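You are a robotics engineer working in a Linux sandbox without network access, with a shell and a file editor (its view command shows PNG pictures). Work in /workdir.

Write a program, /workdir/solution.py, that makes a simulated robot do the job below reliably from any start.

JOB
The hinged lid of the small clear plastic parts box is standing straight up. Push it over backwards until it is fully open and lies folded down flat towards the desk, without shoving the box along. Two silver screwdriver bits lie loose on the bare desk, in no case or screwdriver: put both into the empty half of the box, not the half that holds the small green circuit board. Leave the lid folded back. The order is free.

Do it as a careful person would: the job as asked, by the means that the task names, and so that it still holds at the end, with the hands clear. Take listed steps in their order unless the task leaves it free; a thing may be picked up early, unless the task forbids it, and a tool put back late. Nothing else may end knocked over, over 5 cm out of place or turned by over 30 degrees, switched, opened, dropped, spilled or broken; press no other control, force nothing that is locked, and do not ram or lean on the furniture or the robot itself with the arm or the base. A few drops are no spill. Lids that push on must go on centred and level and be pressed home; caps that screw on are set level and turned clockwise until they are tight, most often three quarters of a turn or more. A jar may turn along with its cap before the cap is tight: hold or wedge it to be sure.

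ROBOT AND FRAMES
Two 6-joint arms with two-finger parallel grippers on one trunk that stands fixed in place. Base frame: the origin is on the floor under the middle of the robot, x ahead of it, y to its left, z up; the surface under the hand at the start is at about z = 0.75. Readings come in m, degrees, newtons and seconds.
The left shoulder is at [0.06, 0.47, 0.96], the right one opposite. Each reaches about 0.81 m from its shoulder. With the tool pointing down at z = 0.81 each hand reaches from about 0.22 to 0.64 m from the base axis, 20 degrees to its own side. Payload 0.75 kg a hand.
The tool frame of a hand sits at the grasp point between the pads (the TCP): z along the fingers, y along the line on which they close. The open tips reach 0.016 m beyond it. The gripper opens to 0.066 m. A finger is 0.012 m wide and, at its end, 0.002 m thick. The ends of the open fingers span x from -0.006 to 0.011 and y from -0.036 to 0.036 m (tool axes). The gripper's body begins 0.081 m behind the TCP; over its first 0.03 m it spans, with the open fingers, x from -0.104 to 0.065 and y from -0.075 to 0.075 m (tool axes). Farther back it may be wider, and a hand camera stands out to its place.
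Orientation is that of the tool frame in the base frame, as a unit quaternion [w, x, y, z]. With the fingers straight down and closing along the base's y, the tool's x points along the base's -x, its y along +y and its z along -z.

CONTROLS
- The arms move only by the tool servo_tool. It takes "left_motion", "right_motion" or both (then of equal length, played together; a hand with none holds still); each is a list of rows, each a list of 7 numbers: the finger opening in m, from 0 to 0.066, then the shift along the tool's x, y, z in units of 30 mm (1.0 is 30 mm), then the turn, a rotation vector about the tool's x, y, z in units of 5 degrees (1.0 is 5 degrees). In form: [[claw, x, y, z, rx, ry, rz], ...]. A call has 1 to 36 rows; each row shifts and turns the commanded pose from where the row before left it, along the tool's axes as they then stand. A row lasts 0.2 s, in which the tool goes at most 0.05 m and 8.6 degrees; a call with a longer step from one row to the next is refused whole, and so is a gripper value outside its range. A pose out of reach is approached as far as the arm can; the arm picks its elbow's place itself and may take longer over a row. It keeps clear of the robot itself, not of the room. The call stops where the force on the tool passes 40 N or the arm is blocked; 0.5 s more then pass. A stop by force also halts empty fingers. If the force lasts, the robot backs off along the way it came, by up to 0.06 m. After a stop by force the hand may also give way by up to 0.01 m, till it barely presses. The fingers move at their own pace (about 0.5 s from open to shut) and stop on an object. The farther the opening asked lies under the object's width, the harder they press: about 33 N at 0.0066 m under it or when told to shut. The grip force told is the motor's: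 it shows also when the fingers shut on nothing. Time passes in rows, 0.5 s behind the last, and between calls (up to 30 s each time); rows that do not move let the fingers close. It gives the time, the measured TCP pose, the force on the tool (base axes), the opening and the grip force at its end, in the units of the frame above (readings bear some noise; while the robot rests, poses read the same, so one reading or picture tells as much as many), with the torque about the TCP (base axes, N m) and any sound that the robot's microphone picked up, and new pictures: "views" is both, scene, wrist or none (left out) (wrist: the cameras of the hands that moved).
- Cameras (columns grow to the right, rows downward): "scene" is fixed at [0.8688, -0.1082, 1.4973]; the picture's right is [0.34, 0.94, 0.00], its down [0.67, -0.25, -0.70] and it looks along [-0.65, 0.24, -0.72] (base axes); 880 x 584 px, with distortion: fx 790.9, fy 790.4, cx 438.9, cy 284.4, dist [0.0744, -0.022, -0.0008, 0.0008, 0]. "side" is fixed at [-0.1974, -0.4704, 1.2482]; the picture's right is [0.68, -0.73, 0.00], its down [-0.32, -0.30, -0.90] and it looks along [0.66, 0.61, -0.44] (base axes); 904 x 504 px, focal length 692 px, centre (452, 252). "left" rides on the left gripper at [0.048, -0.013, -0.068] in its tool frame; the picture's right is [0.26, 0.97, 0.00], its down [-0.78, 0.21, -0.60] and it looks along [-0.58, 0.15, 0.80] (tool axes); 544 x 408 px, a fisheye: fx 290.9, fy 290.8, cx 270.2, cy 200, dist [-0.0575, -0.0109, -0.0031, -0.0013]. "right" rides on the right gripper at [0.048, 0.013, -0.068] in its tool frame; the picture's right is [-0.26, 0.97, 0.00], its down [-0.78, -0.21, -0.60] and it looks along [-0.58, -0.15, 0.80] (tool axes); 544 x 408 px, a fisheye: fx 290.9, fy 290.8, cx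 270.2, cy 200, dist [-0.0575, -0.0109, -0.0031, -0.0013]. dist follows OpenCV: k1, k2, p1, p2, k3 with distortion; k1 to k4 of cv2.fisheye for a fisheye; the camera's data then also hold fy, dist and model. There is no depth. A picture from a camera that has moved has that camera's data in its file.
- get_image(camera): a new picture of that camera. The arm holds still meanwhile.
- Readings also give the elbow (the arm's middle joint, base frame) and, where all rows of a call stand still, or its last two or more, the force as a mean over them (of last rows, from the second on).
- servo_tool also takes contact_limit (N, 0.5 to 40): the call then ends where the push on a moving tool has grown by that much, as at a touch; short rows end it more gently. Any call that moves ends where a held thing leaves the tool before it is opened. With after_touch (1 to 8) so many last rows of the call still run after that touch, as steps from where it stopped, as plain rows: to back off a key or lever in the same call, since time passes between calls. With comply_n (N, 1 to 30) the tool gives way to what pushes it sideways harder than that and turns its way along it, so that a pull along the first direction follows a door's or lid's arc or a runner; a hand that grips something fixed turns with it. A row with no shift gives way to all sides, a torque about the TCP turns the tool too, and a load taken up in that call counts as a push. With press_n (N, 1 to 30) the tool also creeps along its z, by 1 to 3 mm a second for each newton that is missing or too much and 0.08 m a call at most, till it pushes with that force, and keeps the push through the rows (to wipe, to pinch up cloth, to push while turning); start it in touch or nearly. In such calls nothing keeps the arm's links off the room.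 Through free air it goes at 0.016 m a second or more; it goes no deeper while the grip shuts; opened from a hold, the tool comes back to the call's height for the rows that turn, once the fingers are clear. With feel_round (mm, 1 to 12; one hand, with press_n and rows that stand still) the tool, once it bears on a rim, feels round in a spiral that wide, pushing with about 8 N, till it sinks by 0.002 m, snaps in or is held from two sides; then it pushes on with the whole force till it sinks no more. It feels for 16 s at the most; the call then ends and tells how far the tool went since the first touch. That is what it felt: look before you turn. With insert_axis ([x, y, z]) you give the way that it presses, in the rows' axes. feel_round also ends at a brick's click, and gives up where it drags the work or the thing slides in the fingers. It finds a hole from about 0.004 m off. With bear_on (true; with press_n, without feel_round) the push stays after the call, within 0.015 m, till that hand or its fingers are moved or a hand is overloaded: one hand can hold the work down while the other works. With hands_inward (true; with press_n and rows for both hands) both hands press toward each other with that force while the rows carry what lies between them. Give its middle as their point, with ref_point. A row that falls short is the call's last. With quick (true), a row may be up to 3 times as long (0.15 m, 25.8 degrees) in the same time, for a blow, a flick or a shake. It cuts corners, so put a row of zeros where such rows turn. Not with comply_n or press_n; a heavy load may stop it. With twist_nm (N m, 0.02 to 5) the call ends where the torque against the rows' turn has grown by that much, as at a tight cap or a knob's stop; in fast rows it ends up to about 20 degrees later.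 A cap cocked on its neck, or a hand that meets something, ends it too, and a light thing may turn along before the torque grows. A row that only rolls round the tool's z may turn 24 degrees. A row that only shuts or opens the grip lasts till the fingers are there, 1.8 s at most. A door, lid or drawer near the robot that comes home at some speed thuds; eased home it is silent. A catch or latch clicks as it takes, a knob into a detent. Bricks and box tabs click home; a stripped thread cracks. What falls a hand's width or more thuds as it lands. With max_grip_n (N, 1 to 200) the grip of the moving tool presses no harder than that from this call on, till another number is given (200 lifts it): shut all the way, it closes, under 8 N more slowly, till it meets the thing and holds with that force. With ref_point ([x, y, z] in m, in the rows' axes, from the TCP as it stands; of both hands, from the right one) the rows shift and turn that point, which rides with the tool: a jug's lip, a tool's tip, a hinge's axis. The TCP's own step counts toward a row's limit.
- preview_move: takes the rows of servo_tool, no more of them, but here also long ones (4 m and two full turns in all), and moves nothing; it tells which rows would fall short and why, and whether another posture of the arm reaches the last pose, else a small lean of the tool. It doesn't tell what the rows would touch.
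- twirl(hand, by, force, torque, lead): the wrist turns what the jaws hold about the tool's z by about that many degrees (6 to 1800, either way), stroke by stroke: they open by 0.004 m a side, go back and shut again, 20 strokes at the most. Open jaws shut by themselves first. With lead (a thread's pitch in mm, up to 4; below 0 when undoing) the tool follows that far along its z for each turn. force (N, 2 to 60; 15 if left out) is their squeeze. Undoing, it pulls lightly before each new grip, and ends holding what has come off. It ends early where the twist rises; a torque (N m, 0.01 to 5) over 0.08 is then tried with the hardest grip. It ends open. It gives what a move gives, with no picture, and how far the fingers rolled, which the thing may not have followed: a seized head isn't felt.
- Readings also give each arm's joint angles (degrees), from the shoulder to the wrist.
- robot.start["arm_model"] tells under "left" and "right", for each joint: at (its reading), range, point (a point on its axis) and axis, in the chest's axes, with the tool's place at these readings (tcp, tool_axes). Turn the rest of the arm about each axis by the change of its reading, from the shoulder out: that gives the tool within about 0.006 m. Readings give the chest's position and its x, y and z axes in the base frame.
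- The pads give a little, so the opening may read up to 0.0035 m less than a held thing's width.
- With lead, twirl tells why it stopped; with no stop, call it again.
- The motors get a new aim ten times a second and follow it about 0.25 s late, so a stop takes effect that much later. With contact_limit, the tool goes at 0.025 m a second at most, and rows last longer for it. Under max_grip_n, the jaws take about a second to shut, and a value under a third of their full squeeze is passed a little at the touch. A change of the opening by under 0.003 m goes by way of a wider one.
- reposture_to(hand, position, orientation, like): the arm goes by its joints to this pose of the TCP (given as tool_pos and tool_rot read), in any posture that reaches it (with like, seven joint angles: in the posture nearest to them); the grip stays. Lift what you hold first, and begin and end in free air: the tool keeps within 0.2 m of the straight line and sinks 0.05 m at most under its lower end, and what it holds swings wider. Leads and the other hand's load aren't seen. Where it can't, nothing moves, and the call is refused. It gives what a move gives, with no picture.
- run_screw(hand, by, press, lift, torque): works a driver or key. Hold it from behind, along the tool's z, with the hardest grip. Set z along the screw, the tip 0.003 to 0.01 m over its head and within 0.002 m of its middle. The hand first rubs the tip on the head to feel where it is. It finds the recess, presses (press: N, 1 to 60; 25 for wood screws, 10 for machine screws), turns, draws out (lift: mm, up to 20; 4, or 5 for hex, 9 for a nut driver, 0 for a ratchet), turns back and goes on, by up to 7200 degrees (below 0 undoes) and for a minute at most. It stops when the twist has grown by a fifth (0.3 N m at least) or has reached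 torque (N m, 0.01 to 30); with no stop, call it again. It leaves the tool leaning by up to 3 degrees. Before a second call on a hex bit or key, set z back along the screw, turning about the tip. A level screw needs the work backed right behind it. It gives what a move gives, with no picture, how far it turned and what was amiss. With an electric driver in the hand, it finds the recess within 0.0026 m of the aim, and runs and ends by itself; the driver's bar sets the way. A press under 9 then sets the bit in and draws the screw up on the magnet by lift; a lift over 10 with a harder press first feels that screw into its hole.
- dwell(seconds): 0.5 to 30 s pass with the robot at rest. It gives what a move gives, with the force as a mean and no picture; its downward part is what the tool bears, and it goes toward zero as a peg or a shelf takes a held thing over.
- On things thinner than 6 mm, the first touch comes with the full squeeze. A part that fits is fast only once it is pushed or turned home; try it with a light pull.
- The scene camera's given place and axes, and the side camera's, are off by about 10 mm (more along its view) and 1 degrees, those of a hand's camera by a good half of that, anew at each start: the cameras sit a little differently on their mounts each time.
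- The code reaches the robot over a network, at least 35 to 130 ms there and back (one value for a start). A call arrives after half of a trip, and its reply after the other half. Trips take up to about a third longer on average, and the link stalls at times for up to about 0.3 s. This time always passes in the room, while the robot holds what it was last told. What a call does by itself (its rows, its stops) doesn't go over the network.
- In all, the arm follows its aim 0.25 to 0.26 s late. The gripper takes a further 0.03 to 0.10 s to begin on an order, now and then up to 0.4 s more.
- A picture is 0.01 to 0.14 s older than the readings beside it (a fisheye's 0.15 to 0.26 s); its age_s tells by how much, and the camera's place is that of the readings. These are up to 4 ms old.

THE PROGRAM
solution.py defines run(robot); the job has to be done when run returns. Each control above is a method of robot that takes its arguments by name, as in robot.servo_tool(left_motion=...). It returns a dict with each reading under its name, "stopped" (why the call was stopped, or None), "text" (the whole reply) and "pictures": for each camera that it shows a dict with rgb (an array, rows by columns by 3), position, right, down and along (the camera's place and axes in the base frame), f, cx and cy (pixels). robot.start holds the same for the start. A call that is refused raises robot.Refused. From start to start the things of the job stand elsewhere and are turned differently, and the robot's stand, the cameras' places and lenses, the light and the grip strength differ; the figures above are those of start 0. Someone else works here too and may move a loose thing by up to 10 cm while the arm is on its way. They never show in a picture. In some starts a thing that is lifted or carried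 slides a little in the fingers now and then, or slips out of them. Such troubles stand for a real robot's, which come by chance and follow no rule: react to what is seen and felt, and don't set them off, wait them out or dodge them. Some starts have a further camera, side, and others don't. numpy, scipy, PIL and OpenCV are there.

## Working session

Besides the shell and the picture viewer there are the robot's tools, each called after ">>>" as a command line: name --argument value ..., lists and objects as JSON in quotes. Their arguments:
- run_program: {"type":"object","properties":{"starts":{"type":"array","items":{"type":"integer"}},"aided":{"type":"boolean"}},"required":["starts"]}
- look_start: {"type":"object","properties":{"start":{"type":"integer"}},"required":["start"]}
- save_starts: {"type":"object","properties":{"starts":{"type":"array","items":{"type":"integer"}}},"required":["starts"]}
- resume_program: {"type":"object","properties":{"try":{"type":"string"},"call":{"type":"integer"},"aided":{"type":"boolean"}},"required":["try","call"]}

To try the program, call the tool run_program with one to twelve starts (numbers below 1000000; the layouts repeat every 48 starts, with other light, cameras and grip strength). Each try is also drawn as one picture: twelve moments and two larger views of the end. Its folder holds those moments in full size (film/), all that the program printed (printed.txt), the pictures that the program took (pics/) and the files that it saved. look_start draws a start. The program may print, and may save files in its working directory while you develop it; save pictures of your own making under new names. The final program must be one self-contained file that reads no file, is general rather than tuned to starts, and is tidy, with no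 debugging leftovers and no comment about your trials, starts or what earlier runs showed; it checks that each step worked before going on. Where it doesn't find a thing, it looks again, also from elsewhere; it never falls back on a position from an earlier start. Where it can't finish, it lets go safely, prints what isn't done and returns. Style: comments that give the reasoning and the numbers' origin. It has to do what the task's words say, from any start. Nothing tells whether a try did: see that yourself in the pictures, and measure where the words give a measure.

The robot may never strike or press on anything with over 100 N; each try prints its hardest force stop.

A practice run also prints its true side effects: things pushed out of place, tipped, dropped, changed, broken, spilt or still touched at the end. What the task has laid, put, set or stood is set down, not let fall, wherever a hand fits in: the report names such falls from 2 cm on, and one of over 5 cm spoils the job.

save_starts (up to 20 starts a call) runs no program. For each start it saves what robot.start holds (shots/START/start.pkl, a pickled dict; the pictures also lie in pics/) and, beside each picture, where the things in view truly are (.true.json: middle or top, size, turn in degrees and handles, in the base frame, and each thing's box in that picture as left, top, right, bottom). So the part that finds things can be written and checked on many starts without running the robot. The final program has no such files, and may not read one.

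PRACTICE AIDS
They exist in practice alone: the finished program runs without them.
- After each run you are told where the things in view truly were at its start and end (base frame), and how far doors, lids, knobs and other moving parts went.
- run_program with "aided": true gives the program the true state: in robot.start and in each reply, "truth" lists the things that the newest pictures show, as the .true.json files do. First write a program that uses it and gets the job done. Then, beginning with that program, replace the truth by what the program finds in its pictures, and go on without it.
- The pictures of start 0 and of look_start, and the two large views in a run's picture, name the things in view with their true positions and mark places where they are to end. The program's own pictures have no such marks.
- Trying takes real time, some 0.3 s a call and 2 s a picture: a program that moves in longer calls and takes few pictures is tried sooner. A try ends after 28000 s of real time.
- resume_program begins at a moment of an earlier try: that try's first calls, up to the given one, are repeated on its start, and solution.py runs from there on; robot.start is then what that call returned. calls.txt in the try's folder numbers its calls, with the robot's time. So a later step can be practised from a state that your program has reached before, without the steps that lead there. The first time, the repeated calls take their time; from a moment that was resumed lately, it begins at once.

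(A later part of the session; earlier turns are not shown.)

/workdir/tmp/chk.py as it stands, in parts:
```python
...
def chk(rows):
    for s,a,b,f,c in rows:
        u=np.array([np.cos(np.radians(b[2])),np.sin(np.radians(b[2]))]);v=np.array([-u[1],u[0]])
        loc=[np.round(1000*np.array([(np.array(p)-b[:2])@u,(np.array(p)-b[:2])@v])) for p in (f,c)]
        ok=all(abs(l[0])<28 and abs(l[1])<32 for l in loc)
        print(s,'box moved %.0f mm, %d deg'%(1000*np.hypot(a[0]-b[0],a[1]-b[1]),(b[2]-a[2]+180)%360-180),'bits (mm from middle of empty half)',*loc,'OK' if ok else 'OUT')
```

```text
start 101325: the program ran to its end; ended at 323 s after 232 calls; force stops 0; side effects: none; picture: runs/038_start101325/film.png
truly, at the start (base frame, m): clear parts box lid middle [0.382, -0.142, 0.811], turned to 95.0 degrees (shut 0.0, open 170.0); 1.8 mm flat bit middle [0.399, -0.227, 0.752], turned -60.0 degrees; clear parts box top [0.369, -0.093, 0.752], turned 159.0 degrees; 1.8 mm cross bit middle [0.606, 0.204, 0.752], turned 174.0 degrees; soldering station middle [0.435, -0.35, 0.796], turned 90.0 degrees; soldering station power button middle [0.494, -0.381, 0.783], slid to -0.0 (shut 0.0, open 0.002); temperature dial middle [0.503, -0.33, 0.775], turned to -0.0 degrees (shut -60.0, open 60.0); rear right second propeller blade middle [0.363, 0.164, 0.8], turned to -0.0 degrees (shut 0.0, open 360.0); rear right motor middle [0.362, 0.197, 0.794], turned to 0.0 degrees (shut 0.0, open 360.0); soldering station plug middle [0.472, -0.56, 0.835], turned 180.0 degrees; rear right first propeller blade middle [0.389, 0.198, 0.8], turned to 0.0 degrees (shut 0.0, open 360.0); soldering station cord middle [0.453, -0.49, 0.762]; spare motor board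 middle [0.426, -0.117, 0.755], turned -110.0 degrees; clear parts box middle [0.397, -0.103, 0.761], turned 159.0 degrees; rear right drone arm middle [0.373, 0.219, 0.785], turned to 0.0 degrees (shut 0.0, open 100.0); battery door middle [0.391, 0.157, 0.76], turned to -0.0 degrees (shut 75.0, open 0.0)
truly, at the end (base frame, m): clear parts box lid middle [0.373, -0.175, 0.78], turned to 170.0 degrees (shut 0.0, open 170.0); 1.8 mm flat bit middle [0.356, -0.106, 0.754], turned 160.0 degrees; clear parts box top [0.372, -0.093, 0.752], turned 159.0 degrees; 1.8 mm cross bit middle [0.387, -0.088, 0.754], turned 160.0 degrees; chipped propeller blade middle [0.333, 0.348, 0.8], turned to -0.0 degrees (shut 0.0, open 360.0); rear left first propeller blade middle [0.353, 0.352, 0.799], turned to 0.0 degrees (shut 0.0, open 360.0); rear left motor middle [0.342, 0.377, 0.793], turned to 0.0 degrees (shut 0.0, open 360.0); rear left drone arm middle [0.357, 0.359, 0.784], turned to 0.0 degrees (shut 0.0, open 100.0); front left second propeller blade middle [0.459, 0.359, 0.821], turned to 0.0 degrees (shut 0.0, open 360.0); front left first propeller blade middle [0.46, 0.369, 0.819], turned to 0.0 degrees (shut 0.0, open 360.0); soldering station middle [0.435, -0.35, 0.796], turned 90.0 degrees; 4.8 mm nut driver bit middle [0.352, 0.325, 0.767], turned -89.0 degrees; 5 mm nut driver bit middle [0.351, 0.316, 0.767], turned -89.0 degrees; front left motor middle [0.471, 0.388, 0.814], turned to -0.0 degrees (shut 0.0, open 360.0); 6 mm nut driver bit middle [0.35, 0.307, 0.767], turned -89.0 degrees; 5.5 mm nut driver bit middle [0.351, 0.298, 0.767], turned -89.0 degrees
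truly, parts that move: clear parts box lid turns from 0 (shut) to 170 (open) degrees: 95 at the start, 64.2 to 170 on the way, 170 at the end; soldering station power button slides from 0 (shut) to 2 (open) mm: -0 at the start, -0 to -0 on the way, -0 at the end; temperature dial turns from -60 (shut) to 60 (open) degrees: -0 at the start, -0 to -0 on the way, -0 at the end; rear right second propeller blade turns from 0 (shut) to 360 (open) degrees: -0 at the start, -0 to -0 on the way, -0 at the end; rear right motor turns from 0 (shut) to 360 (open) degrees: 0 at the start, 0 to 0 on the way, 0 at the end; rear right first propeller blade turns from 0 (shut) to 360 (open) degrees: 0 at the start, 0 to 0 on the way, 0 at the end; rear right drone arm turns from 0 (shut) to 100 (open) degrees: 0 at the start, 0 to 0 on the way, 0 at the end; battery door turns from 75 (shut) to 0 (open) degrees: -0 at the start, -0 to -0 on the way, -0 at the end
Done: the lid lies flat and both bits are in the box.
```

```bash
cd /workdir && cmp solution.py tmp/solution_v11.py && echo same && cat tmp/chk.py && ls runs | tail -15
```

```text
same
import numpy as np,sys
# start, top0(x,y,yaw), top1(x,y,yaw), flat(x,y), cross(x,y)
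def chk(rows):
    for s,a,b,f,c in rows:
        u=np.array([np.cos(np.radians(b[2])),np.sin(np.radians(b[2]))]);v=np.array([-u[1],u[0]])
        loc=[np.round(1000*np.array([(np.array(p)-b[:2])@u,(np.array(p)-b[:2])@v])) for p in (f,c)]
        ok=all(abs(l[0])<28 and abs(l[1])<32 for l in loc)
        print(s,'box moved %.0f mm, %d deg'%(1000*np.hypot(a[0]-b[0],a[1]-b[1]),(b[2]-a[2]+180)%360-180),'bits (mm from middle of empty half)',*loc,'OK' if ok else 'OUT')
037_start580764
037_start731784
037_start926699
038_start101325
038_start129897
038_start198478
038_start325195
038_start357056
038_start510933
038_start565954
038_start569972
038_start617989
038_start664120
038_start698747
038_start748586
```

```bash
cd /workdir/tmp && python -c "
from chk import chk
chk([(698747,(.431,-.043,108),(.431,-.044,108),(.414,-.038),(.438,-.056)), (565954,(.475,-.032,13),(.475,-.032,13),(.477,-.043),(.487,-.032)), (129897,(.312,-.031,166),(.313,-.031,166),(.301,-.041),(.319,-.029)), (664120,(.309,-.026,155),(.31,-.025,155),(.293,-.04),(.313,-.025)), (748586,(.453,-.093,-16),(.452,-.092,-16),(.445,-.092),(.466,-.091)), (357056,(.451,-.094,58),(.45,-.095,58),(.437,-.11),(.453,-.081)), (325195,(.315,-.051,164),(.32,-.053,163),(.309,-.056),(.328,-.058)), (510933,(.364,-.001,-150),(.364,-.002,-150),(.37,-.018),(.38,-.015)), (198478,(.437,-.053,13),(.437,-.052,13),(.432,-.057),(.456,-.061)), (617989,(.347,-.151,176),(.338,-.148,-177),(.346,-.151),(.332,-.147)), (569972,(.381,-.088,-130),(.383,-.086,-131),(.378,-.071),(.384,-.107)), (101325,(.369,-.093,159),(.372,-.093,159),(.356,-.106),(.387,-.088))])
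"
```

```text
698747 box moved 1 mm, 0 deg bits (mm from middle of empty half) [11. 14.] [-14.  -3.] OK
565954 box moved 0 mm, 0 deg bits (mm from middle of empty half) [ -1. -11.] [12. -3.] OK
129897 box moved 1 mm, 0 deg bits (mm from middle of empty half) [ 9. 13.] [-5. -3.] OK
664120 box moved 1 mm, 0 deg bits (mm from middle of empty half) [ 9. 21.] [-3. -1.] OK
748586 box moved 1 mm, 0 deg bits (mm from middle of empty half) [-7. -2.] [13.  5.] OK
357056 box moved 1 mm, 0 deg bits (mm from middle of empty half) [-20.   3.] [13.  5.] OK
325195 box moved 5 mm, -1 deg bits (mm from middle of empty half) [10.  6.] [-9.  2.] OK
510933 box moved 1 mm, 0 deg bits (mm from middle of empty half) [ 3. 17.] [-7. 19.] OK
198478 box moved 1 mm, 0 deg bits (mm from middle of empty half) [-6. -4.] [ 16. -13.] OK
617989 box moved 9 mm, 7 deg bits (mm from middle of empty half) [-8.  3.] [ 6. -1.] OK
569972 box moved 3 mm, -1 deg bits (mm from middle of empty half) [ -8. -14.] [15. 15.] OK
101325 box moved 3 mm, 0 deg bits (mm from middle of empty half) [10. 18.] [-12. -10.] OK
```

View /workdir/runs/038_start617989/film.png

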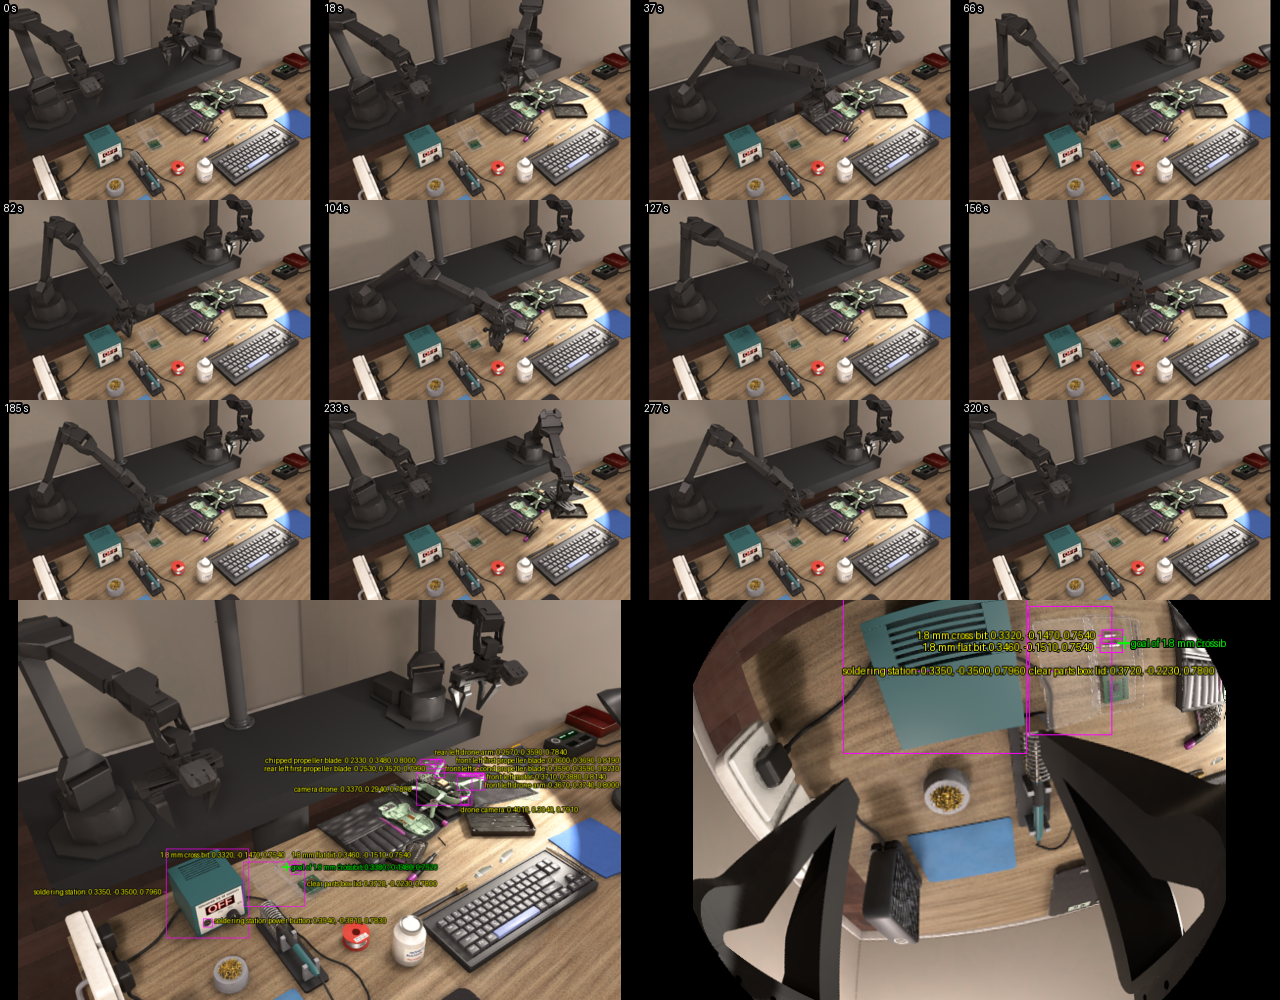

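>>> run_program --starts '[627494,199866,583513,654940,577409,852163,592670,386596,852866,839259,373020,185621]'

```text
start 627494: the program ran to its end; ended at 237 s after 164 calls; force stops 0; side effects: none; picture: runs/039_start627494/film.png
truly, at the start (base frame, m): clear parts box lid middle [0.407, -0.112, 0.811], turned to 94.8 degrees (shut 0.0, open 170.0); 1.8 mm flat bit middle [0.349, -0.227, 0.752], turned -60.0 degrees; clear parts box top [0.431, -0.157, 0.752], turned -7.0 degrees; 1.8 mm cross bit middle [0.556, 0.204, 0.752], turned 174.0 degrees; rear right second propeller blade middle [0.313, 0.164, 0.8], turned to -0.0 degrees (shut 0.0, open 360.0); front right second propeller blade middle [0.446, 0.182, 0.821], turned to -0.0 degrees (shut 0.0, open 360.0); rear right first propeller blade middle [0.339, 0.198, 0.8], turned to 0.0 degrees (shut 0.0, open 360.0); rear right motor middle [0.312, 0.197, 0.794], turned to 0.0 degrees (shut 0.0, open 360.0); pry tool middle [0.411, 0.112, 0.771], turned -90.0 degrees; front right motor middle [0.438, 0.212, 0.815], turned to 0.0 degrees (shut 0.0, open 360.0); tool roll pocket flap middle [0.377, 0.041, 0.758], turned to -0.0 degrees (shut 150.0, open 0.0); battery door middle [0.341, 0.157, 0.76], turned to -0.0 degrees (shut 75.0, open 0.0); rear right drone arm middle [0.323, 0.219, 0.785], turned to 0.0 degrees (shut 0.0, open 100.0); front right first propeller blade middle [0.463, 0.22, 0.821], turned to -0.0 degrees (shut 0.0, open 360.0); drone top cover middle [0.411, 0.163, 0.766], turned 97.0 degrees; front right drone arm middle [0.432, 0.226, 0.801], turned to 0.0 degrees (shut 0.0, open 100.0)
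truly, at the end (base frame, m): clear parts box lid middle [0.412, -0.078, 0.78], turned to 170.0 degrees (shut 0.0, open 170.0); 1.8 mm flat bit middle [0.44, -0.171, 0.754], turned -5.0 degrees; clear parts box top [0.431, -0.157, 0.752], turned -8.0 degrees; 1.8 mm cross bit middle [0.427, -0.151, 0.754], turned 176.0 degrees; front left second propeller blade middle [0.409, 0.359, 0.821], turned to 0.0 degrees (shut 0.0, open 360.0); front left first propeller blade middle [0.41, 0.369, 0.819], turned to 0.0 degrees (shut 0.0, open 360.0); rear left first propeller blade middle [0.303, 0.352, 0.799], turned to 0.0 degrees (shut 0.0, open 360.0); chipped propeller blade middle [0.283, 0.348, 0.8], turned to -0.0 degrees (shut 0.0, open 360.0); soldering station middle [0.385, -0.35, 0.796], turned 90.0 degrees; rear left motor middle [0.292, 0.377, 0.793], turned to 0.0 degrees (shut 0.0, open 360.0); front left motor middle [0.421, 0.388, 0.814], turned to -0.0 degrees (shut 0.0, open 360.0); rear left drone arm middle [0.307, 0.359, 0.784], turned to 0.0 degrees (shut 0.0, open 100.0); front left drone arm middle [0.417, 0.374, 0.8], turned to 0.0 degrees (shut 0.0, open 100.0); camera drone middle [0.387, 0.294, 0.789], turned -87.0 degrees; wide opening wedge middle [0.363, 0.333, 0.766], turned -89.0 degrees; soldering station power button middle [0.444, -0.381, 0.783], slid to -0.0 (shut 0.0, open 0.002)
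truly, parts that move: clear parts box lid turns from 0 (shut) to 170 (open) degrees: 94.8 at the start, 94.8 to 170 on the way, 170 at the end; rear right second propeller blade turns from 0 (shut) to 360 (open) degrees: -0 at the start, -0 to -0 on the way, -0 at the end; front right second propeller blade turns from 0 (shut) to 360 (open) degrees: -0 at the start, -0 to -0 on the way, -0 at the end; rear right first propeller blade turns from 0 (shut) to 360 (open) degrees: 0 at the start, 0 to 0 on the way, 0 at the end; rear right motor turns from 0 (shut) to 360 (open) degrees: 0 at the start, 0 to 0 on the way, 0 at the end; front right motor turns from 0 (shut) to 360 (open) degrees: 0 at the start, 0 to 0 on the way, 0 at the end; tool roll pocket flap turns from 150 (shut) to 0 (open) degrees: -0 at the start, -0 to -0 on the way, -0 at the end; battery door turns from 75 (shut) to 0 (open) degrees: -0 at the start, -0 to -0 on the way, -0 at the end
Done: the lid lies flat and both bits are in the box.

start 199866: the program ran to its end; ended at 208 s after 148 calls; force stops 0; side effects: none; picture: runs/039_start199866/film.png
truly, at the start (base frame, m): clear parts box lid middle [0.424, 0.061, 0.811], turned to 95.0 degrees (shut 0.0, open 170.0); 1.8 mm flat bit middle [0.349, -0.127, 0.752], turned -60.0 degrees; clear parts box top [0.438, 0.012, 0.752], turned -20.0 degrees; 1.8 mm cross bit middle [0.556, 0.304, 0.752], turned 174.0 degrees; front right second propeller blade middle [0.446, 0.282, 0.821], turned to -0.0 degrees (shut 0.0, open 360.0); rear right second propeller blade middle [0.313, 0.264, 0.8], turned to -0.0 degrees (shut 0.0, open 360.0); rear right first propeller blade middle [0.339, 0.298, 0.8], turned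 to 0.0 degrees (shut 0.0, open 360.0); front right motor middle [0.438, 0.312, 0.815], turned to 0.0 degrees (shut 0.0, open 360.0); rear right motor middle [0.312, 0.297, 0.794], turned to 0.0 degrees (shut 0.0, open 360.0); front right first propeller blade middle [0.463, 0.32, 0.821], turned to -0.0 degrees (shut 0.0, open 360.0); front right drone arm middle [0.432, 0.326, 0.801], turned to 0.0 degrees (shut 0.0, open 100.0); pry tool middle [0.411, 0.212, 0.771], turned -90.0 degrees; rear right drone arm middle [0.323, 0.319, 0.785], turned to 0.0 degrees (shut 0.0, open 100.0); battery door middle [0.341, 0.257, 0.76], turned to -0.0 degrees (shut 75.0, open 0.0); drone top cover middle [0.411, 0.263, 0.766], turned 97.0 degrees; tool roll pocket flap middle [0.377, 0.141, 0.758], turned to -0.0 degrees (shut 150.0, open 0.0)
truly, at the end (base frame, m): clear parts box lid middle [0.431, 0.094, 0.78], turned to 170.0 degrees (shut 0.0, open 170.0); 1.8 mm flat bit middle [0.445, -0.003, 0.754], turned -18.0 degrees; clear parts box top [0.434, 0.012, 0.752], turned -19.0 degrees; 1.8 mm cross bit middle [0.433, 0.016, 0.754], turned 162.0 degrees; rear right first propeller blade middle [0.339, 0.299, 0.799], turned to 0.0 degrees (shut 0.0, open 360.0); soldering station plug middle [0.422, -0.46, 0.835], turned 180.0 degrees; rear right motor middle [0.312, 0.297, 0.794], turned to 0.0 degrees (shut 0.0, open 360.0); rear right drone arm middle [0.323, 0.319, 0.785], turned to 0.0 degrees (shut 0.0, open 100.0); front right motor middle [0.438, 0.313, 0.815], turned to 0.0 degrees (shut 0.0, open 360.0); front left second propeller blade middle [0.409, 0.46, 0.821], turned to -0.0 degrees (shut 0.0, open 360.0); rear right second propeller blade middle [0.312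, 0.264, 0.8], turned to -0.0 degrees (shut 0.0, open 360.0); camera drone middle [0.387, 0.395, 0.789], turned -87.0 degrees; rear left first propeller blade middle [0.302, 0.453, 0.799], turned to 0.0 degrees (shut 0.0, open 360.0); chipped propeller blade middle [0.283, 0.449, 0.8], turned to -0.0 degrees (shut 0.0, open 360.0); front right drone arm middle [0.431, 0.326, 0.801], turned to 0.0 degrees (shut 0.0, open 100.0); front right first propeller blade middle [0.462, 0.32, 0.82], turned to -0.0 degrees (shut 0.0, open 360.0)
truly, parts that move: clear parts box lid turns from 0 (shut) to 170 (open) degrees: 95 at the start, 95 to 170 on the way, 170 at the end; front right second propeller blade turns from 0 (shut) to 360 (open) degrees: -0 at the start, -0 to -0 on the way, -0 at the end; rear right second propeller blade turns from 0 (shut) to 360 (open) degrees: -0 at the start, -0 to -0 on the way, -0 at the end; rear right first propeller blade turns from 0 (shut) to 360 (open) degrees: 0 at the start, 0 to 0 on the way, 0 at the end; front right motor turns from 0 (shut) to 360 (open) degrees: 0 at the start, 0 to 0 on the way, 0 at the end; rear right motor turns from 0 (shut) to 360 (open) degrees: 0 at the start, 0 to 0 on the way, 0 at the end; front right first propeller blade turns from 0 (shut) to 360 (open) degrees: -0 at the start, -0 to -0 on the way, -0 at the end; front right drone arm turns from 0 (shut) to 100 (open) degrees: 0 at the start, 0 to 0 on the way, 0 at the end
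Done: the lid lies flat and both bits are in the box.

start 583513: the program ran to its end; ended at 219 s after 160 calls; force stops 0; side effects: none; picture: runs/039_start583513/film.png
truly, at the start (base frame, m): clear parts box lid middle [0.456, -0.028, 0.811], turned to 94.8 degrees (shut 0.0, open 170.0); 1.8 mm flat bit middle [0.299, -0.127, 0.752], turned -60.0 degrees; clear parts box top [0.415, -0.058, 0.752], turned -89.0 degrees; 1.8 mm cross bit middle [0.506, 0.304, 0.752], turned 174.0 degrees; tool roll pocket flap middle [0.327, 0.141, 0.758], turned to -0.0 degrees (shut 150.0, open 0.0); pry tool middle [0.361, 0.212, 0.771], turned -90.0 degrees; front right second propeller blade middle [0.396, 0.282, 0.821], turned to -0.0 degrees (shut 0.0, open 360.0); rear right second propeller blade middle [0.263, 0.264, 0.8], turned to -0.0 degrees (shut 0.0, open 360.0); small bit case middle [0.408, 0.17, 0.757], turned -61.0 degrees; 3.2 mm hex bit middle [0.443, 0.154, 0.765], turned -61.0 degrees; 3.1 mm star bit middle [0.442, 0.176, 0.765], turned -61.0 degrees; 3.2 mm star bit middle [0.445, 0.17, 0.765], turned -61.0 degrees; 2.7 mm hex bit middle [0.439, 0.182, 0.765], turned -61.0 degrees; 3.7 mm flat bit middle [0.449, 0.164, 0.765], turned -61.0 degrees; 3.9 mm flat bit middle [0.452, 0.159, 0.765], turned -61.0 degrees; 4 mm cross bit middle [0.455, 0.153, 0.765], turned -61.0 degrees
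truly, at the end (base frame, m): clear parts box lid middle [0.49, -0.026, 0.78], turned to 170.0 degrees (shut 0.0, open 170.0); 1.8 mm flat bit middle [0.406, -0.055, 0.754], turned -88.0 degrees; clear parts box top [0.415, -0.058, 0.752], turned -89.0 degrees; 1.8 mm cross bit middle [0.419, -0.076, 0.754], turned 89.0 degrees; soldering station plug middle [0.372, -0.46, 0.835], turned -180.0 degrees; front right motor middle [0.388, 0.312, 0.815], turned to 0.0 degrees (shut 0.0, open 360.0); front right first propeller blade middle [0.413, 0.32, 0.821], turned to -0.0 degrees (shut 0.0, open 360.0); front left second propeller blade middle [0.359, 0.46, 0.821], turned to 0.0 degrees (shut 0.0, open 360.0); front right second propeller blade middle [0.396, 0.282, 0.821], turned to -0.0 degrees (shut 0.0, open 360.0); front right drone arm middle [0.382, 0.326, 0.801], turned to 0.0 degrees (shut 0.0, open 100.0); front left first propeller blade middle [0.36, 0.469, 0.819], turned to 0.0 degrees (shut 0.0, open 360.0); rear right first propeller blade middle [0.289, 0.298, 0.8], turned to 0.0 degrees (shut 0.0, open 360.0); camera drone middle [0.337, 0.395, 0.789], turned -87.0 degrees; drone camera middle [0.401, 0.404, 0.791], turned to 0.0 degrees (shut 0.0, open -85.0); rear right drone arm middle [0.273, 0.319, 0.785], turned to 0.0 degrees (shut 0.0, open 100.0); front left motor middle [0.371, 0.488, 0.814], turned to -0.0 degrees (shut 0.0, open 360.0)
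truly, parts that move: clear parts box lid turns from 0 (shut) to 170 (open) degrees: 94.8 at the start, 94.8 to 170 on the way, 170 at the end; tool roll pocket flap turns from 150 (shut) to 0 (open) degrees: -0 at the start, -0 to -0 on the way, -0 at the end; front right second propeller blade turns from 0 (shut) to 360 (open) degrees: -0 at the start, -0 to -0 on the way, -0 at the end; rear right second propeller blade turns from 0 (shut) to 360 (open) degrees: -0 at the start, -0 to -0 on the way, -0 at the end; soldering station power button slides from 0 (shut) to 2 (open) mm: -0 at the start, -0 to -0 on the way, -0 at the end; rear right first propeller blade turns from 0 (shut) to 360 (open) degrees: 0 at the start, 0 to 0 on the way, 0 at the end; rear right motor turns from 0 (shut) to 360 (open) degrees: 0 at the start, 0 to 0 on the way, 0 at the end; rear right drone arm turns from 0 (shut) to 100 (open) degrees: 0 at the start, 0 to 0 on the way, 0 at the end
Done: the lid lies flat and both bits are in the box.

start 654940: the program ran to its end; ended at 203 s after 133 calls; force stops 0; side effects: none; picture: runs/039_start654940/film.png
truly, at the start (base frame, m): clear parts box lid middle [0.285, -0.057, 0.811], turned to 95.0 degrees (shut 0.0, open 170.0); 1.8 mm flat bit middle [0.299, -0.227, 0.752], turned -60.0 degrees; clear parts box top [0.32, -0.095, 0.752], turned 7.0 degrees; 1.8 mm cross bit middle [0.506, 0.204, 0.752], turned 174.0 degrees; rear right second propeller blade middle [0.263, 0.164, 0.8], turned to -0.0 degrees (shut 0.0, open 360.0); soldering station middle [0.335, -0.35, 0.796], turned 90.0 degrees; front right second propeller blade middle [0.396, 0.182, 0.821], turned to -0.0 degrees (shut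 0.0, open 360.0); rear right first propeller blade middle [0.289, 0.198, 0.8], turned to 0.0 degrees (shut 0.0, open 360.0); rear right motor middle [0.262, 0.197, 0.794], turned to 0.0 degrees (shut 0.0, open 360.0); temperature dial middle [0.403, -0.33, 0.775], turned to -0.0 degrees (shut -60.0, open 60.0); front right motor middle [0.388, 0.212, 0.815], turned to 0.0 degrees (shut 0.0, open 360.0); pry tool middle [0.361, 0.112, 0.771], turned -90.0 degrees; tool roll pocket flap middle [0.327, 0.041, 0.758], turned to -0.0 degrees (shut 150.0, open 0.0); front right first propeller blade middle [0.413, 0.22, 0.821], turned to -0.0 degrees (shut 0.0, open 360.0); rear right drone arm middle [0.273, 0.219, 0.785], turned to 0.0 degrees (shut 0.0, open 100.0); battery door middle [0.291, 0.157, 0.76], turned to -0.0 degrees (shut 75.0, open 0.0)
truly, at the end (base frame, m): clear parts box lid middle [0.279, -0.021, 0.78], turned to 170.0 degrees (shut 0.0, open 170.0); 1.8 mm flat bit middle [0.309, -0.099, 0.754], turned 9.0 degrees; clear parts box top [0.318, -0.093, 0.752], turned 7.0 degrees; 1.8 mm cross bit middle [0.333, -0.111, 0.754], turned 1.0 degrees; front left second propeller blade middle [0.359, 0.359, 0.821], turned to 0.0 degrees (shut 0.0, open 360.0); front left first propeller blade middle [0.36, 0.369, 0.819], turned to 0.0 degrees (shut 0.0, open 360.0); front left motor middle [0.371, 0.388, 0.814], turned to -0.0 degrees (shut 0.0, open 360.0); front left drone arm middle [0.367, 0.374, 0.8], turned to 0.0 degrees (shut 0.0, open 100.0); soldering station middle [0.335, -0.35, 0.796], turned 90.0 degrees; rear left first propeller blade middle [0.253, 0.352, 0.799], turned to 0.0 degrees (shut 0.0, open 360.0); chipped propeller blade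 middle [0.233, 0.348, 0.8], turned to -0.0 degrees (shut 0.0, open 360.0); camera drone middle [0.337, 0.294, 0.789], turned -87.0 degrees; rear left motor middle [0.242, 0.377, 0.793], turned to 0.0 degrees (shut 0.0, open 360.0); rear left drone arm middle [0.257, 0.359, 0.784], turned to 0.0 degrees (shut 0.0, open 100.0); drone camera middle [0.401, 0.304, 0.791], turned to 0.0 degrees (shut 0.0, open -85.0); soldering station power button middle [0.394, -0.381, 0.783], slid to -0.0 (shut 0.0, open 0.002)
truly, parts that move: clear parts box lid turns from 0 (shut) to 170 (open) degrees: 95 at the start, 95 to 170 on the way, 170 at the end; rear right second propeller blade turns from 0 (shut) to 360 (open) degrees: -0 at the start, -0 to -0 on the way, -0 at the end; front right second propeller blade turns from 0 (shut) to 360 (open) degrees: -0 at the start, -0 to -0 on the way, -0 at the end; rear right first propeller blade turns from 0 (shut) to 360 (open) degrees: 0 at the start, 0 to 0 on the way, 0 at the end; rear right motor turns from 0 (shut) to 360 (open) degrees: 0 at the start, 0 to 0 on the way, 0 at the end; temperature dial turns from -60 (shut) to 60 (open) degrees: -0 at the start, -0 to -0 on the way, -0 at the end; front right motor turns from 0 (shut) to 360 (open) degrees: 0 at the start, 0 to 0 on the way, 0 at the end; tool roll pocket flap turns from 150 (shut) to 0 (open) degrees: -0 at the start, -0 to -0 on the way, -0 at the end
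Done: the lid lies flat and both bits are in the box.

start 577409: the program ran to its end; ended at 234 s after 145 calls; force stops 0; side effects: none; picture: runs/039_start577409/film.png
truly, at the start (base frame, m): clear parts box lid middle [0.341, -0.008, 0.811], turned to 95.1 degrees (shut 0.0, open 170.0); 1.8 mm flat bit middle [0.399, -0.127, 0.752], turned -60.0 degrees; clear parts box top [0.374, 0.031, 0.752], turned 104.0 degrees; 1.8 mm cross bit middle [0.606, 0.304, 0.752], turned 174.0 degrees; spare motor board middle [0.388, -0.028, 0.755], turned -166.0 degrees; clear parts box middle [0.382, 0.002, 0.761], turned 104.0 degrees; soldering station middle [0.435, -0.25, 0.796], turned 90.0 degrees; rear right second propeller blade middle [0.363, 0.264, 0.8], turned to -0.0 degrees (shut 0.0, open 360.0); temperature dial middle [0.503, -0.23, 0.775], turned to -0.0 degrees (shut -60.0, open 60.0); screw of the rear right first propeller blade middle [0.362, 0.298, 0.801], turned -90.0 degrees; rear right motor middle [0.362, 0.297, 0.794], turned to 0.0 degrees (shut 0.0, open 360.0); rear right first propeller blade middle [0.389, 0.298, 0.8], turned to 0.0 degrees (shut 0.0, open 360.0); rear right drone arm middle [0.373, 0.319, 0.785], turned to 0.0 degrees (shut 0.0, open 100.0); front right second propeller blade middle [0.496, 0.282, 0.821], turned to -0.0 degrees (shut 0.0, open 360.0); tool roll pocket flap middle [0.427, 0.141, 0.758], turned to -0.0 degrees (shut 150.0, open 0.0); battery door middle [0.391, 0.257, 0.76], turned to -0.0 degrees (shut 75.0, open 0.0)
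truly, at the end (base frame, m): clear parts box lid middle [0.309, -0.02, 0.78], turned to 170.0 degrees (shut 0.0, open 170.0); 1.8 mm flat bit middle [0.378, 0.019, 0.754], turned -75.0 degrees; clear parts box top [0.376, 0.028, 0.752], turned 104.0 degrees; 1.8 mm cross bit middle [0.373, 0.037, 0.754], turned 105.0 degrees; rear right motor middle [0.362, 0.297, 0.794], turned to 0.0 degrees (shut 0.0, open 360.0); chipped propeller blade middle [0.333, 0.448, 0.8], turned to -0.0 degrees (shut 0.0, open 360.0); rear right first propeller blade middle [0.389, 0.298, 0.8], turned to 0.0 degrees (shut 0.0, open 360.0); rear left first propeller blade middle [0.353, 0.452, 0.799], turned to 0.0 degrees (shut 0.0, open 360.0); rear right drone arm middle [0.373, 0.319, 0.785], turned to 0.0 degrees (shut 0.0, open 100.0); rear right second propeller blade middle [0.363, 0.264, 0.8], turned to -0.0 degrees (shut 0.0, open 360.0); soldering station plug middle [0.472, -0.46, 0.835], turned 180.0 degrees; 4 mm nut driver bit middle [0.348, 0.372, 0.767], turned -89.0 degrees; 3.2 mm nut driver bit middle [0.348, 0.363, 0.767], turned -89.0 degrees; 4.5 mm nut driver bit middle [0.35, 0.39, 0.767], turned -89.0 degrees; 3.5 mm nut driver bit middle [0.35, 0.381, 0.767], turned -89.0 degrees; 5.5 mm nut driver bit middle [0.351, 0.398, 0.767], turned -89.0 degrees
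truly, parts that move: clear parts box lid turns from 0 (shut) to 170 (open) degrees: 95.1 at the start, 95.1 to 170 on the way, 170 at the end; rear right second propeller blade turns from 0 (shut) to 360 (open) degrees: -0 at the start, -0 to -0 on the way, -0 at the end; temperature dial turns from -60 (shut) to 60 (open) degrees: -0 at the start, -0 to -0 on the way, -0 at the end; rear right motor turns from 0 (shut) to 360 (open) degrees: 0 at the start, 0 to 0 on the way, 0 at the end; rear right first propeller blade turns from 0 (shut) to 360 (open) degrees: 0 at the start, 0 to 0 on the way, 0 at the end; rear right drone arm turns from 0 (shut) to 100 (open) degrees: 0 at the start, 0 to 0 on the way, 0 at the end; front right second propeller blade turns from 0 (shut) to 360 (open) degrees: -0 at the start, -0 to -0 on the way, -0 at the end; tool roll pocket flap turns from 150 (shut) to 0 (open) degrees: -0 at the start, -0 to -0 on the way, -0 at the end
Done: the lid lies flat and both bits are in the box.

start 852163: the program ran to its end; ended at 227 s after 160 calls; force stops 0; side effects: none; picture: runs/039_start852163/film.png
truly, at the start (base frame, m): clear parts box lid middle [0.336, -0.013, 0.811], turned to 94.8 degrees (shut 0.0, open 170.0); 1.8 mm flat bit middle [0.299, -0.177, 0.752], turned -60.0 degrees; clear parts box top [0.358, -0.059, 0.752], turned -10.0 degrees; 1.8 mm cross bit middle [0.506, 0.254, 0.752], turned 174.0 degrees; front right second propeller blade middle [0.396, 0.232, 0.821], turned to -0.0 degrees (shut 0.0, open 360.0); rear right second propeller blade middle [0.263, 0.214, 0.8], turned to -0.0 degrees (shut 0.0, open 360.0); front right motor middle [0.388, 0.262, 0.815], turned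 to 0.0 degrees (shut 0.0, open 360.0); pry tool middle [0.361, 0.162, 0.771], turned -90.0 degrees; rear right first propeller blade middle [0.289, 0.248, 0.8], turned to 0.0 degrees (shut 0.0, open 360.0); screw of the rear right second propeller blade middle [0.266, 0.24, 0.801], turned -90.0 degrees; front right first propeller blade middle [0.413, 0.27, 0.821], turned to -0.0 degrees (shut 0.0, open 360.0); screw of the rear right first propeller blade middle [0.261, 0.248, 0.801], turned -90.0 degrees; clear parts box middle [0.329, -0.053, 0.761], turned -10.0 degrees; tool roll pocket flap middle [0.327, 0.091, 0.758], turned to -0.0 degrees (shut 150.0, open 0.0); rear right motor middle [0.262, 0.247, 0.794], turned to 0.0 degrees (shut 0.0, open 360.0); front right drone arm middle [0.382, 0.276, 0.801], turned to 0.0 degrees (shut 0.0, open 100.0)
truly, at the end (base frame, m): clear parts box lid middle [0.343, 0.021, 0.78], turned to 170.0 degrees (shut 0.0, open 170.0); 1.8 mm flat bit middle [0.352, -0.061, 0.754], turned -9.0 degrees; clear parts box top [0.359, -0.059, 0.752], turned -11.0 degrees; 1.8 mm cross bit middle [0.368, -0.075, 0.754], turned -10.0 degrees; front left second propeller blade middle [0.359, 0.41, 0.821], turned to 0.0 degrees (shut 0.0, open 360.0); front left first propeller blade middle [0.36, 0.419, 0.819], turned to 0.0 degrees (shut 0.0, open 360.0); front left motor middle [0.371, 0.438, 0.814], turned to -0.0 degrees (shut 0.0, open 360.0); front left drone arm middle [0.367, 0.424, 0.8], turned to 0.0 degrees (shut 0.0, open 100.0); soldering station middle [0.335, -0.3, 0.796], turned 90.0 degrees; camera drone middle [0.337, 0.345, 0.789], turned -87.0 degrees; front right first propeller blade middle [0.413, 0.27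, 0.821], turned to -0.0 degrees (shut 0.0, open 360.0); front right motor middle [0.388, 0.262, 0.815], turned to 0.0 degrees (shut 0.0, open 360.0); rear left first propeller blade middle [0.252, 0.402, 0.799], turned to 0.0 degrees (shut 0.0, open 360.0); drone camera middle [0.401, 0.354, 0.791], turned to 0.0 degrees (shut 0.0, open -85.0); front right drone arm middle [0.382, 0.276, 0.801], turned to 0.0 degrees (shut 0.0, open 100.0); soldering station plug middle [0.372, -0.51, 0.835], turned -180.0 degrees
truly, parts that move: clear parts box lid turns from 0 (shut) to 170 (open) degrees: 94.8 at the start, 94.8 to 170 on the way, 170 at the end; front right second propeller blade turns from 0 (shut) to 360 (open) degrees: -0 at the start, -0 to -0 on the way, -0 at the end; rear right second propeller blade turns from 0 (shut) to 360 (open) degrees: -0 at the start, -0 to -0 on the way, -0 at the end; front right motor turns from 0 (shut) to 360 (open) degrees: 0 at the start, 0 to 0 on the way, 0 at the end; rear right first propeller blade turns from 0 (shut) to 360 (open) degrees: 0 at the start, 0 to 0 on the way, 0 at the end; front right first propeller blade turns from 0 (shut) to 360 (open) degrees: -0 at the start, -0 to -0 on the way, -0 at the end; tool roll pocket flap turns from 150 (shut) to 0 (open) degrees: -0 at the start, -0 to -0 on the way, -0 at the end; rear right motor turns from 0 (shut) to 360 (open) degrees: 0 at the start, 0 to 0 on the way, 0 at the end
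Done: the lid lies flat and both bits are in the box.

start 592670: the program ran to its end; ended at 191 s after 134 calls; force stops 0; side effects: none; picture: runs/039_start592670/film.png
truly, at the start (base frame, m): clear parts box lid middle [0.386, -0.039, 0.811], turned to 95.0 degrees (shut 0.0, open 170.0); 1.8 mm flat bit middle [0.399, -0.177, 0.752], turned -60.0 degrees; clear parts box top [0.43, -0.066, 0.752], turned 22.0 degrees; 1.8 mm cross bit middle [0.606, 0.254, 0.752], turned 174.0 degrees; soldering station middle [0.435, -0.3, 0.796], turned 90.0 degrees; rear right second propeller blade middle [0.363, 0.214, 0.8], turned to -0.0 degrees (shut 0.0, open 360.0); spare motor board middle [0.372, -0.088, 0.755], turned 113.0 degrees; clear parts box middle [0.402, -0.077, 0.761], turned 22.0 degrees; rear right motor middle [0.362, 0.247, 0.794], turned to 0.0 degrees (shut 0.0, open 360.0); rear right first propeller blade middle [0.389, 0.248, 0.8], turned to 0.0 degrees (shut 0.0, open 360.0); temperature dial middle [0.503, -0.28, 0.775], turned to -0.0 degrees (shut -60.0, open 60.0); rear right drone arm middle [0.373, 0.269, 0.785], turned to 0.0 degrees (shut 0.0, open 100.0); soldering station power button middle [0.495, -0.331, 0.783], slid to -0.0 (shut 0.0, open 0.002); battery door middle [0.391, 0.207, 0.76], turned to -0.0 degrees (shut 75.0, open 0.0); front right second propeller blade middle [0.496, 0.232, 0.821], turned to -0.0 degrees (shut 0.0, open 360.0); front right motor middle [0.488, 0.262, 0.815], turned to 0.0 degrees (shut 0.0, open 360.0)
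truly, at the end (base frame, m): clear parts box lid middle [0.373, -0.007, 0.78], turned to 169.1 degrees (shut 0.0, open 170.0); 1.8 mm flat bit middle [0.432, -0.075, 0.754], turned 23.0 degrees; clear parts box top [0.43, -0.066, 0.752], turned 22.0 degrees; 1.8 mm cross bit middle [0.444, -0.069, 0.754], turned 21.0 degrees; chipped propeller blade middle [0.333, 0.398, 0.8], turned to -0.0 degrees (shut 0.0, open 360.0); rear left first propeller blade middle [0.352, 0.402, 0.799], turned to 0.0 degrees (shut 0.0, open 360.0); rear left motor middle [0.342, 0.427, 0.793], turned to 0.0 degrees (shut 0.0, open 360.0); rear left drone arm middle [0.357, 0.409, 0.784], turned to 0.0 degrees (shut 0.0, open 100.0); front left second propeller blade middle [0.459, 0.41, 0.821], turned to 0.0 degrees (shut 0.0, open 360.0); 6 mm nut driver bit middle [0.35, 0.357, 0.767], turned -89.0 degrees; front left first propeller blade middle [0.46, 0.419, 0.819], turned to 0.0 degrees (shut 0.0, open 360.0); 5 mm nut driver bit middle [0.351, 0.366, 0.767], turned -89.0 degrees; 5.5 mm nut driver bit middle [0.351, 0.348, 0.767], turned -89.0 degrees; 4.8 mm nut driver bit middle [0.352, 0.375, 0.767], turned -89.0 degrees; 4.5 mm nut driver bit middle [0.35, 0.34, 0.767], turned -89.0 degrees; 3.5 mm nut driver bit middle [0.35, 0.331, 0.767], turned -89.0 degrees
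truly, parts that move: clear parts box lid turns from 0 (shut) to 170 (open) degrees: 95 at the start, 95 to 169.1 on the way, 169.1 at the end; rear right second propeller blade turns from 0 (shut) to 360 (open) degrees: -0 at the start, -0 to -0 on the way, -0 at the end; rear right motor turns from 0 (shut) to 360 (open) degrees: 0 at the start, 0 to 0 on the way, 0 at the end; rear right first propeller blade turns from 0 (shut) to 360 (open) degrees: 0 at the start, 0 to 0 on the way, 0 at the end; temperature dial turns from -60 (shut) to 60 (open) degrees: -0 at the start, -0 to -0 on the way, -0 at the end; rear right drone arm turns from 0 (shut) to 100 (open) degrees: 0 at the start, 0 to 0 on the way, 0 at the end; soldering station power button slides from 0 (shut) to 2 (open) mm: -0 at the start, -0 to -0 on the way, -0 at the end; battery door turns from 75 (shut) to 0 (open) degrees: -0 at the start, -0 to -0 on the way, -0 at the end
Done: the lid lies flat and both bits are in the box.

start 386596: the program ran to its end; ended at 299 s after 219 calls; force stops 0; side effects: none; picture: runs/039_start386596/film.png
truly, at the start (base frame, m): clear parts box lid middle [0.265, -0.135, 0.811], turned to 95.1 degrees (shut 0.0, open 170.0); 1.8 mm flat bit middle [0.299, -0.227, 0.752], turned -60.0 degrees; clear parts box top [0.27, -0.084, 0.752], turned 139.0 degrees; 1.8 mm cross bit middle [0.506, 0.204, 0.752], turned 174.0 degrees; soldering station middle [0.335, -0.35, 0.796], turned 90.0 degrees; tool roll pocket flap middle [0.327, 0.041, 0.758], turned to -0.0 degrees (shut 150.0, open 0.0); pry tool middle [0.361, 0.112, 0.771], turned -90.0 degrees; front right second propeller blade middle [0.396, 0.182, 0.821], turned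 to -0.0 degrees (shut 0.0, open 360.0); small bit case middle [0.408, 0.07, 0.757], turned -61.0 degrees; 3.2 mm hex bit middle [0.443, 0.054, 0.765], turned -61.0 degrees; 2.7 mm hex bit middle [0.439, 0.082, 0.765], turned -61.0 degrees; 3.1 mm star bit middle [0.442, 0.076, 0.765], turned -61.0 degrees; 3.2 mm star bit middle [0.445, 0.07, 0.765], turned -61.0 degrees; 3.7 mm flat bit middle [0.449, 0.064, 0.765], turned -61.0 degrees; 3.9 mm flat bit middle [0.452, 0.059, 0.765], turned -61.0 degrees; 4 mm cross bit middle [0.455, 0.053, 0.765], turned -61.0 degrees
truly, at the end (base frame, m): clear parts box lid middle [0.243, -0.158, 0.78], turned to 170.0 degrees (shut 0.0, open 170.0); 1.8 mm flat bit middle [0.25, -0.084, 0.754], turned -42.0 degrees; clear parts box top [0.27, -0.081, 0.752], turned 139.0 degrees; 1.8 mm cross bit middle [0.265, -0.099, 0.754], turned -41.0 degrees; front left second propeller blade middle [0.359, 0.359, 0.821], turned to 0.0 degrees (shut 0.0, open 360.0); front left first propeller blade middle [0.36, 0.369, 0.819], turned to 0.0 degrees (shut 0.0, open 360.0); front left motor middle [0.371, 0.388, 0.814], turned to -0.0 degrees (shut 0.0, open 360.0); front left drone arm middle [0.367, 0.374, 0.8], turned to 0.0 degrees (shut 0.0, open 100.0); soldering station middle [0.335, -0.35, 0.796], turned 90.0 degrees; rear left first propeller blade middle [0.253, 0.352, 0.799], turned to 0.0 degrees (shut 0.0, open 360.0); chipped propeller blade middle [0.233, 0.348, 0.8], turned to -0.0 degrees (shut 0.0, open 360.0); rear left motor middle [0.242, 0.377, 0.793], turned to 0.0 degrees (shut 0.0, open 360.0); camera drone middle [0.337, 0.294, 0.789], turned -87.0 degrees; rear left drone arm middle [0.257, 0.359, 0.784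], turned to 0.0 degrees (shut 0.0, open 100.0); soldering station power button middle [0.394, -0.381, 0.783], slid to -0.0 (shut 0.0, open 0.002); drone camera middle [0.401, 0.304, 0.791], turned to 0.0 degrees (shut 0.0, open -85.0)
truly, parts that move: clear parts box lid turns from 0 (shut) to 170 (open) degrees: 95.1 at the start, 64.8 to 170 on the way, 170 at the end; tool roll pocket flap turns from 150 (shut) to 0 (open) degrees: -0 at the start, -0 to -0 on the way, -0 at the end; front right second propeller blade turns from 0 (shut) to 360 (open) degrees: -0 at the start, -0 to -0 on the way, -0 at the end; chipped propeller blade turns from 0 (shut) to 360 (open) degrees: -0 at the start, -0 to -0 on the way, -0 at the end; rear left first propeller blade turns from 0 (shut) to 360 (open) degrees: 0 at the start, 0 to 0 on the way, 0 at the end; rear right drone arm turns from 0 (shut) to 100 (open) degrees: 0 at the start, 0 to 0 on the way, 0 at the end; rear right first propeller blade turns from 0 (shut) to 360 (open) degrees: 0 at the start, 0 to 0 on the way, 0 at the end; rear right motor turns from 0 (shut) to 360 (open) degrees: 0 at the start, 0 to 0 on the way, 0 at the end
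Done: the lid lies flat and both bits are in the box.

start 852866: the program ran to its end; ended at 326 s after 229 calls; force stops 0; side effects: none; picture: runs/039_start852866/film.png
truly, at the start (base frame, m): clear parts box lid middle [0.348, -0.087, 0.811], turned to 94.8 degrees (shut 0.0, open 170.0); 1.8 mm flat bit middle [0.299, -0.177, 0.752], turned -60.0 degrees; clear parts box top [0.304, -0.06, 0.752], turned -158.0 degrees; 1.8 mm cross bit middle [0.506, 0.254, 0.752], turned 174.0 degrees; soldering station middle [0.335, -0.3, 0.796], turned 90.0 degrees; front right second propeller blade middle [0.396, 0.232, 0.821], turned to -0.0 degrees (shut 0.0, open 360.0); temperature dial middle [0.403, -0.28, 0.775], turned to -0.0 degrees (shut -60.0, open 60.0); tool roll pocket flap middle [0.327, 0.091, 0.758], turned to -0.0 degrees (shut 150.0, open 0.0); pry tool middle [0.361, 0.162, 0.771], turned -90.0 degrees; soldering station power button middle [0.395, -0.331, 0.783], slid to -0.0 (shut 0.0, open 0.002); small bit case middle [0.408, 0.12, 0.757], turned -61.0 degrees; 3.2 mm hex bit middle [0.443, 0.104, 0.765], turned -61.0 degrees; rear right second propeller blade middle [0.263, 0.214, 0.8], turned to -0.0 degrees (shut 0.0, open 360.0); 3.2 mm star bit middle [0.445, 0.12, 0.765], turned -61.0 degrees; 3.7 mm flat bit middle [0.449, 0.114, 0.765], turned -61.0 degrees; 3.1 mm star bit middle [0.442, 0.126, 0.765], turned -61.0 degrees
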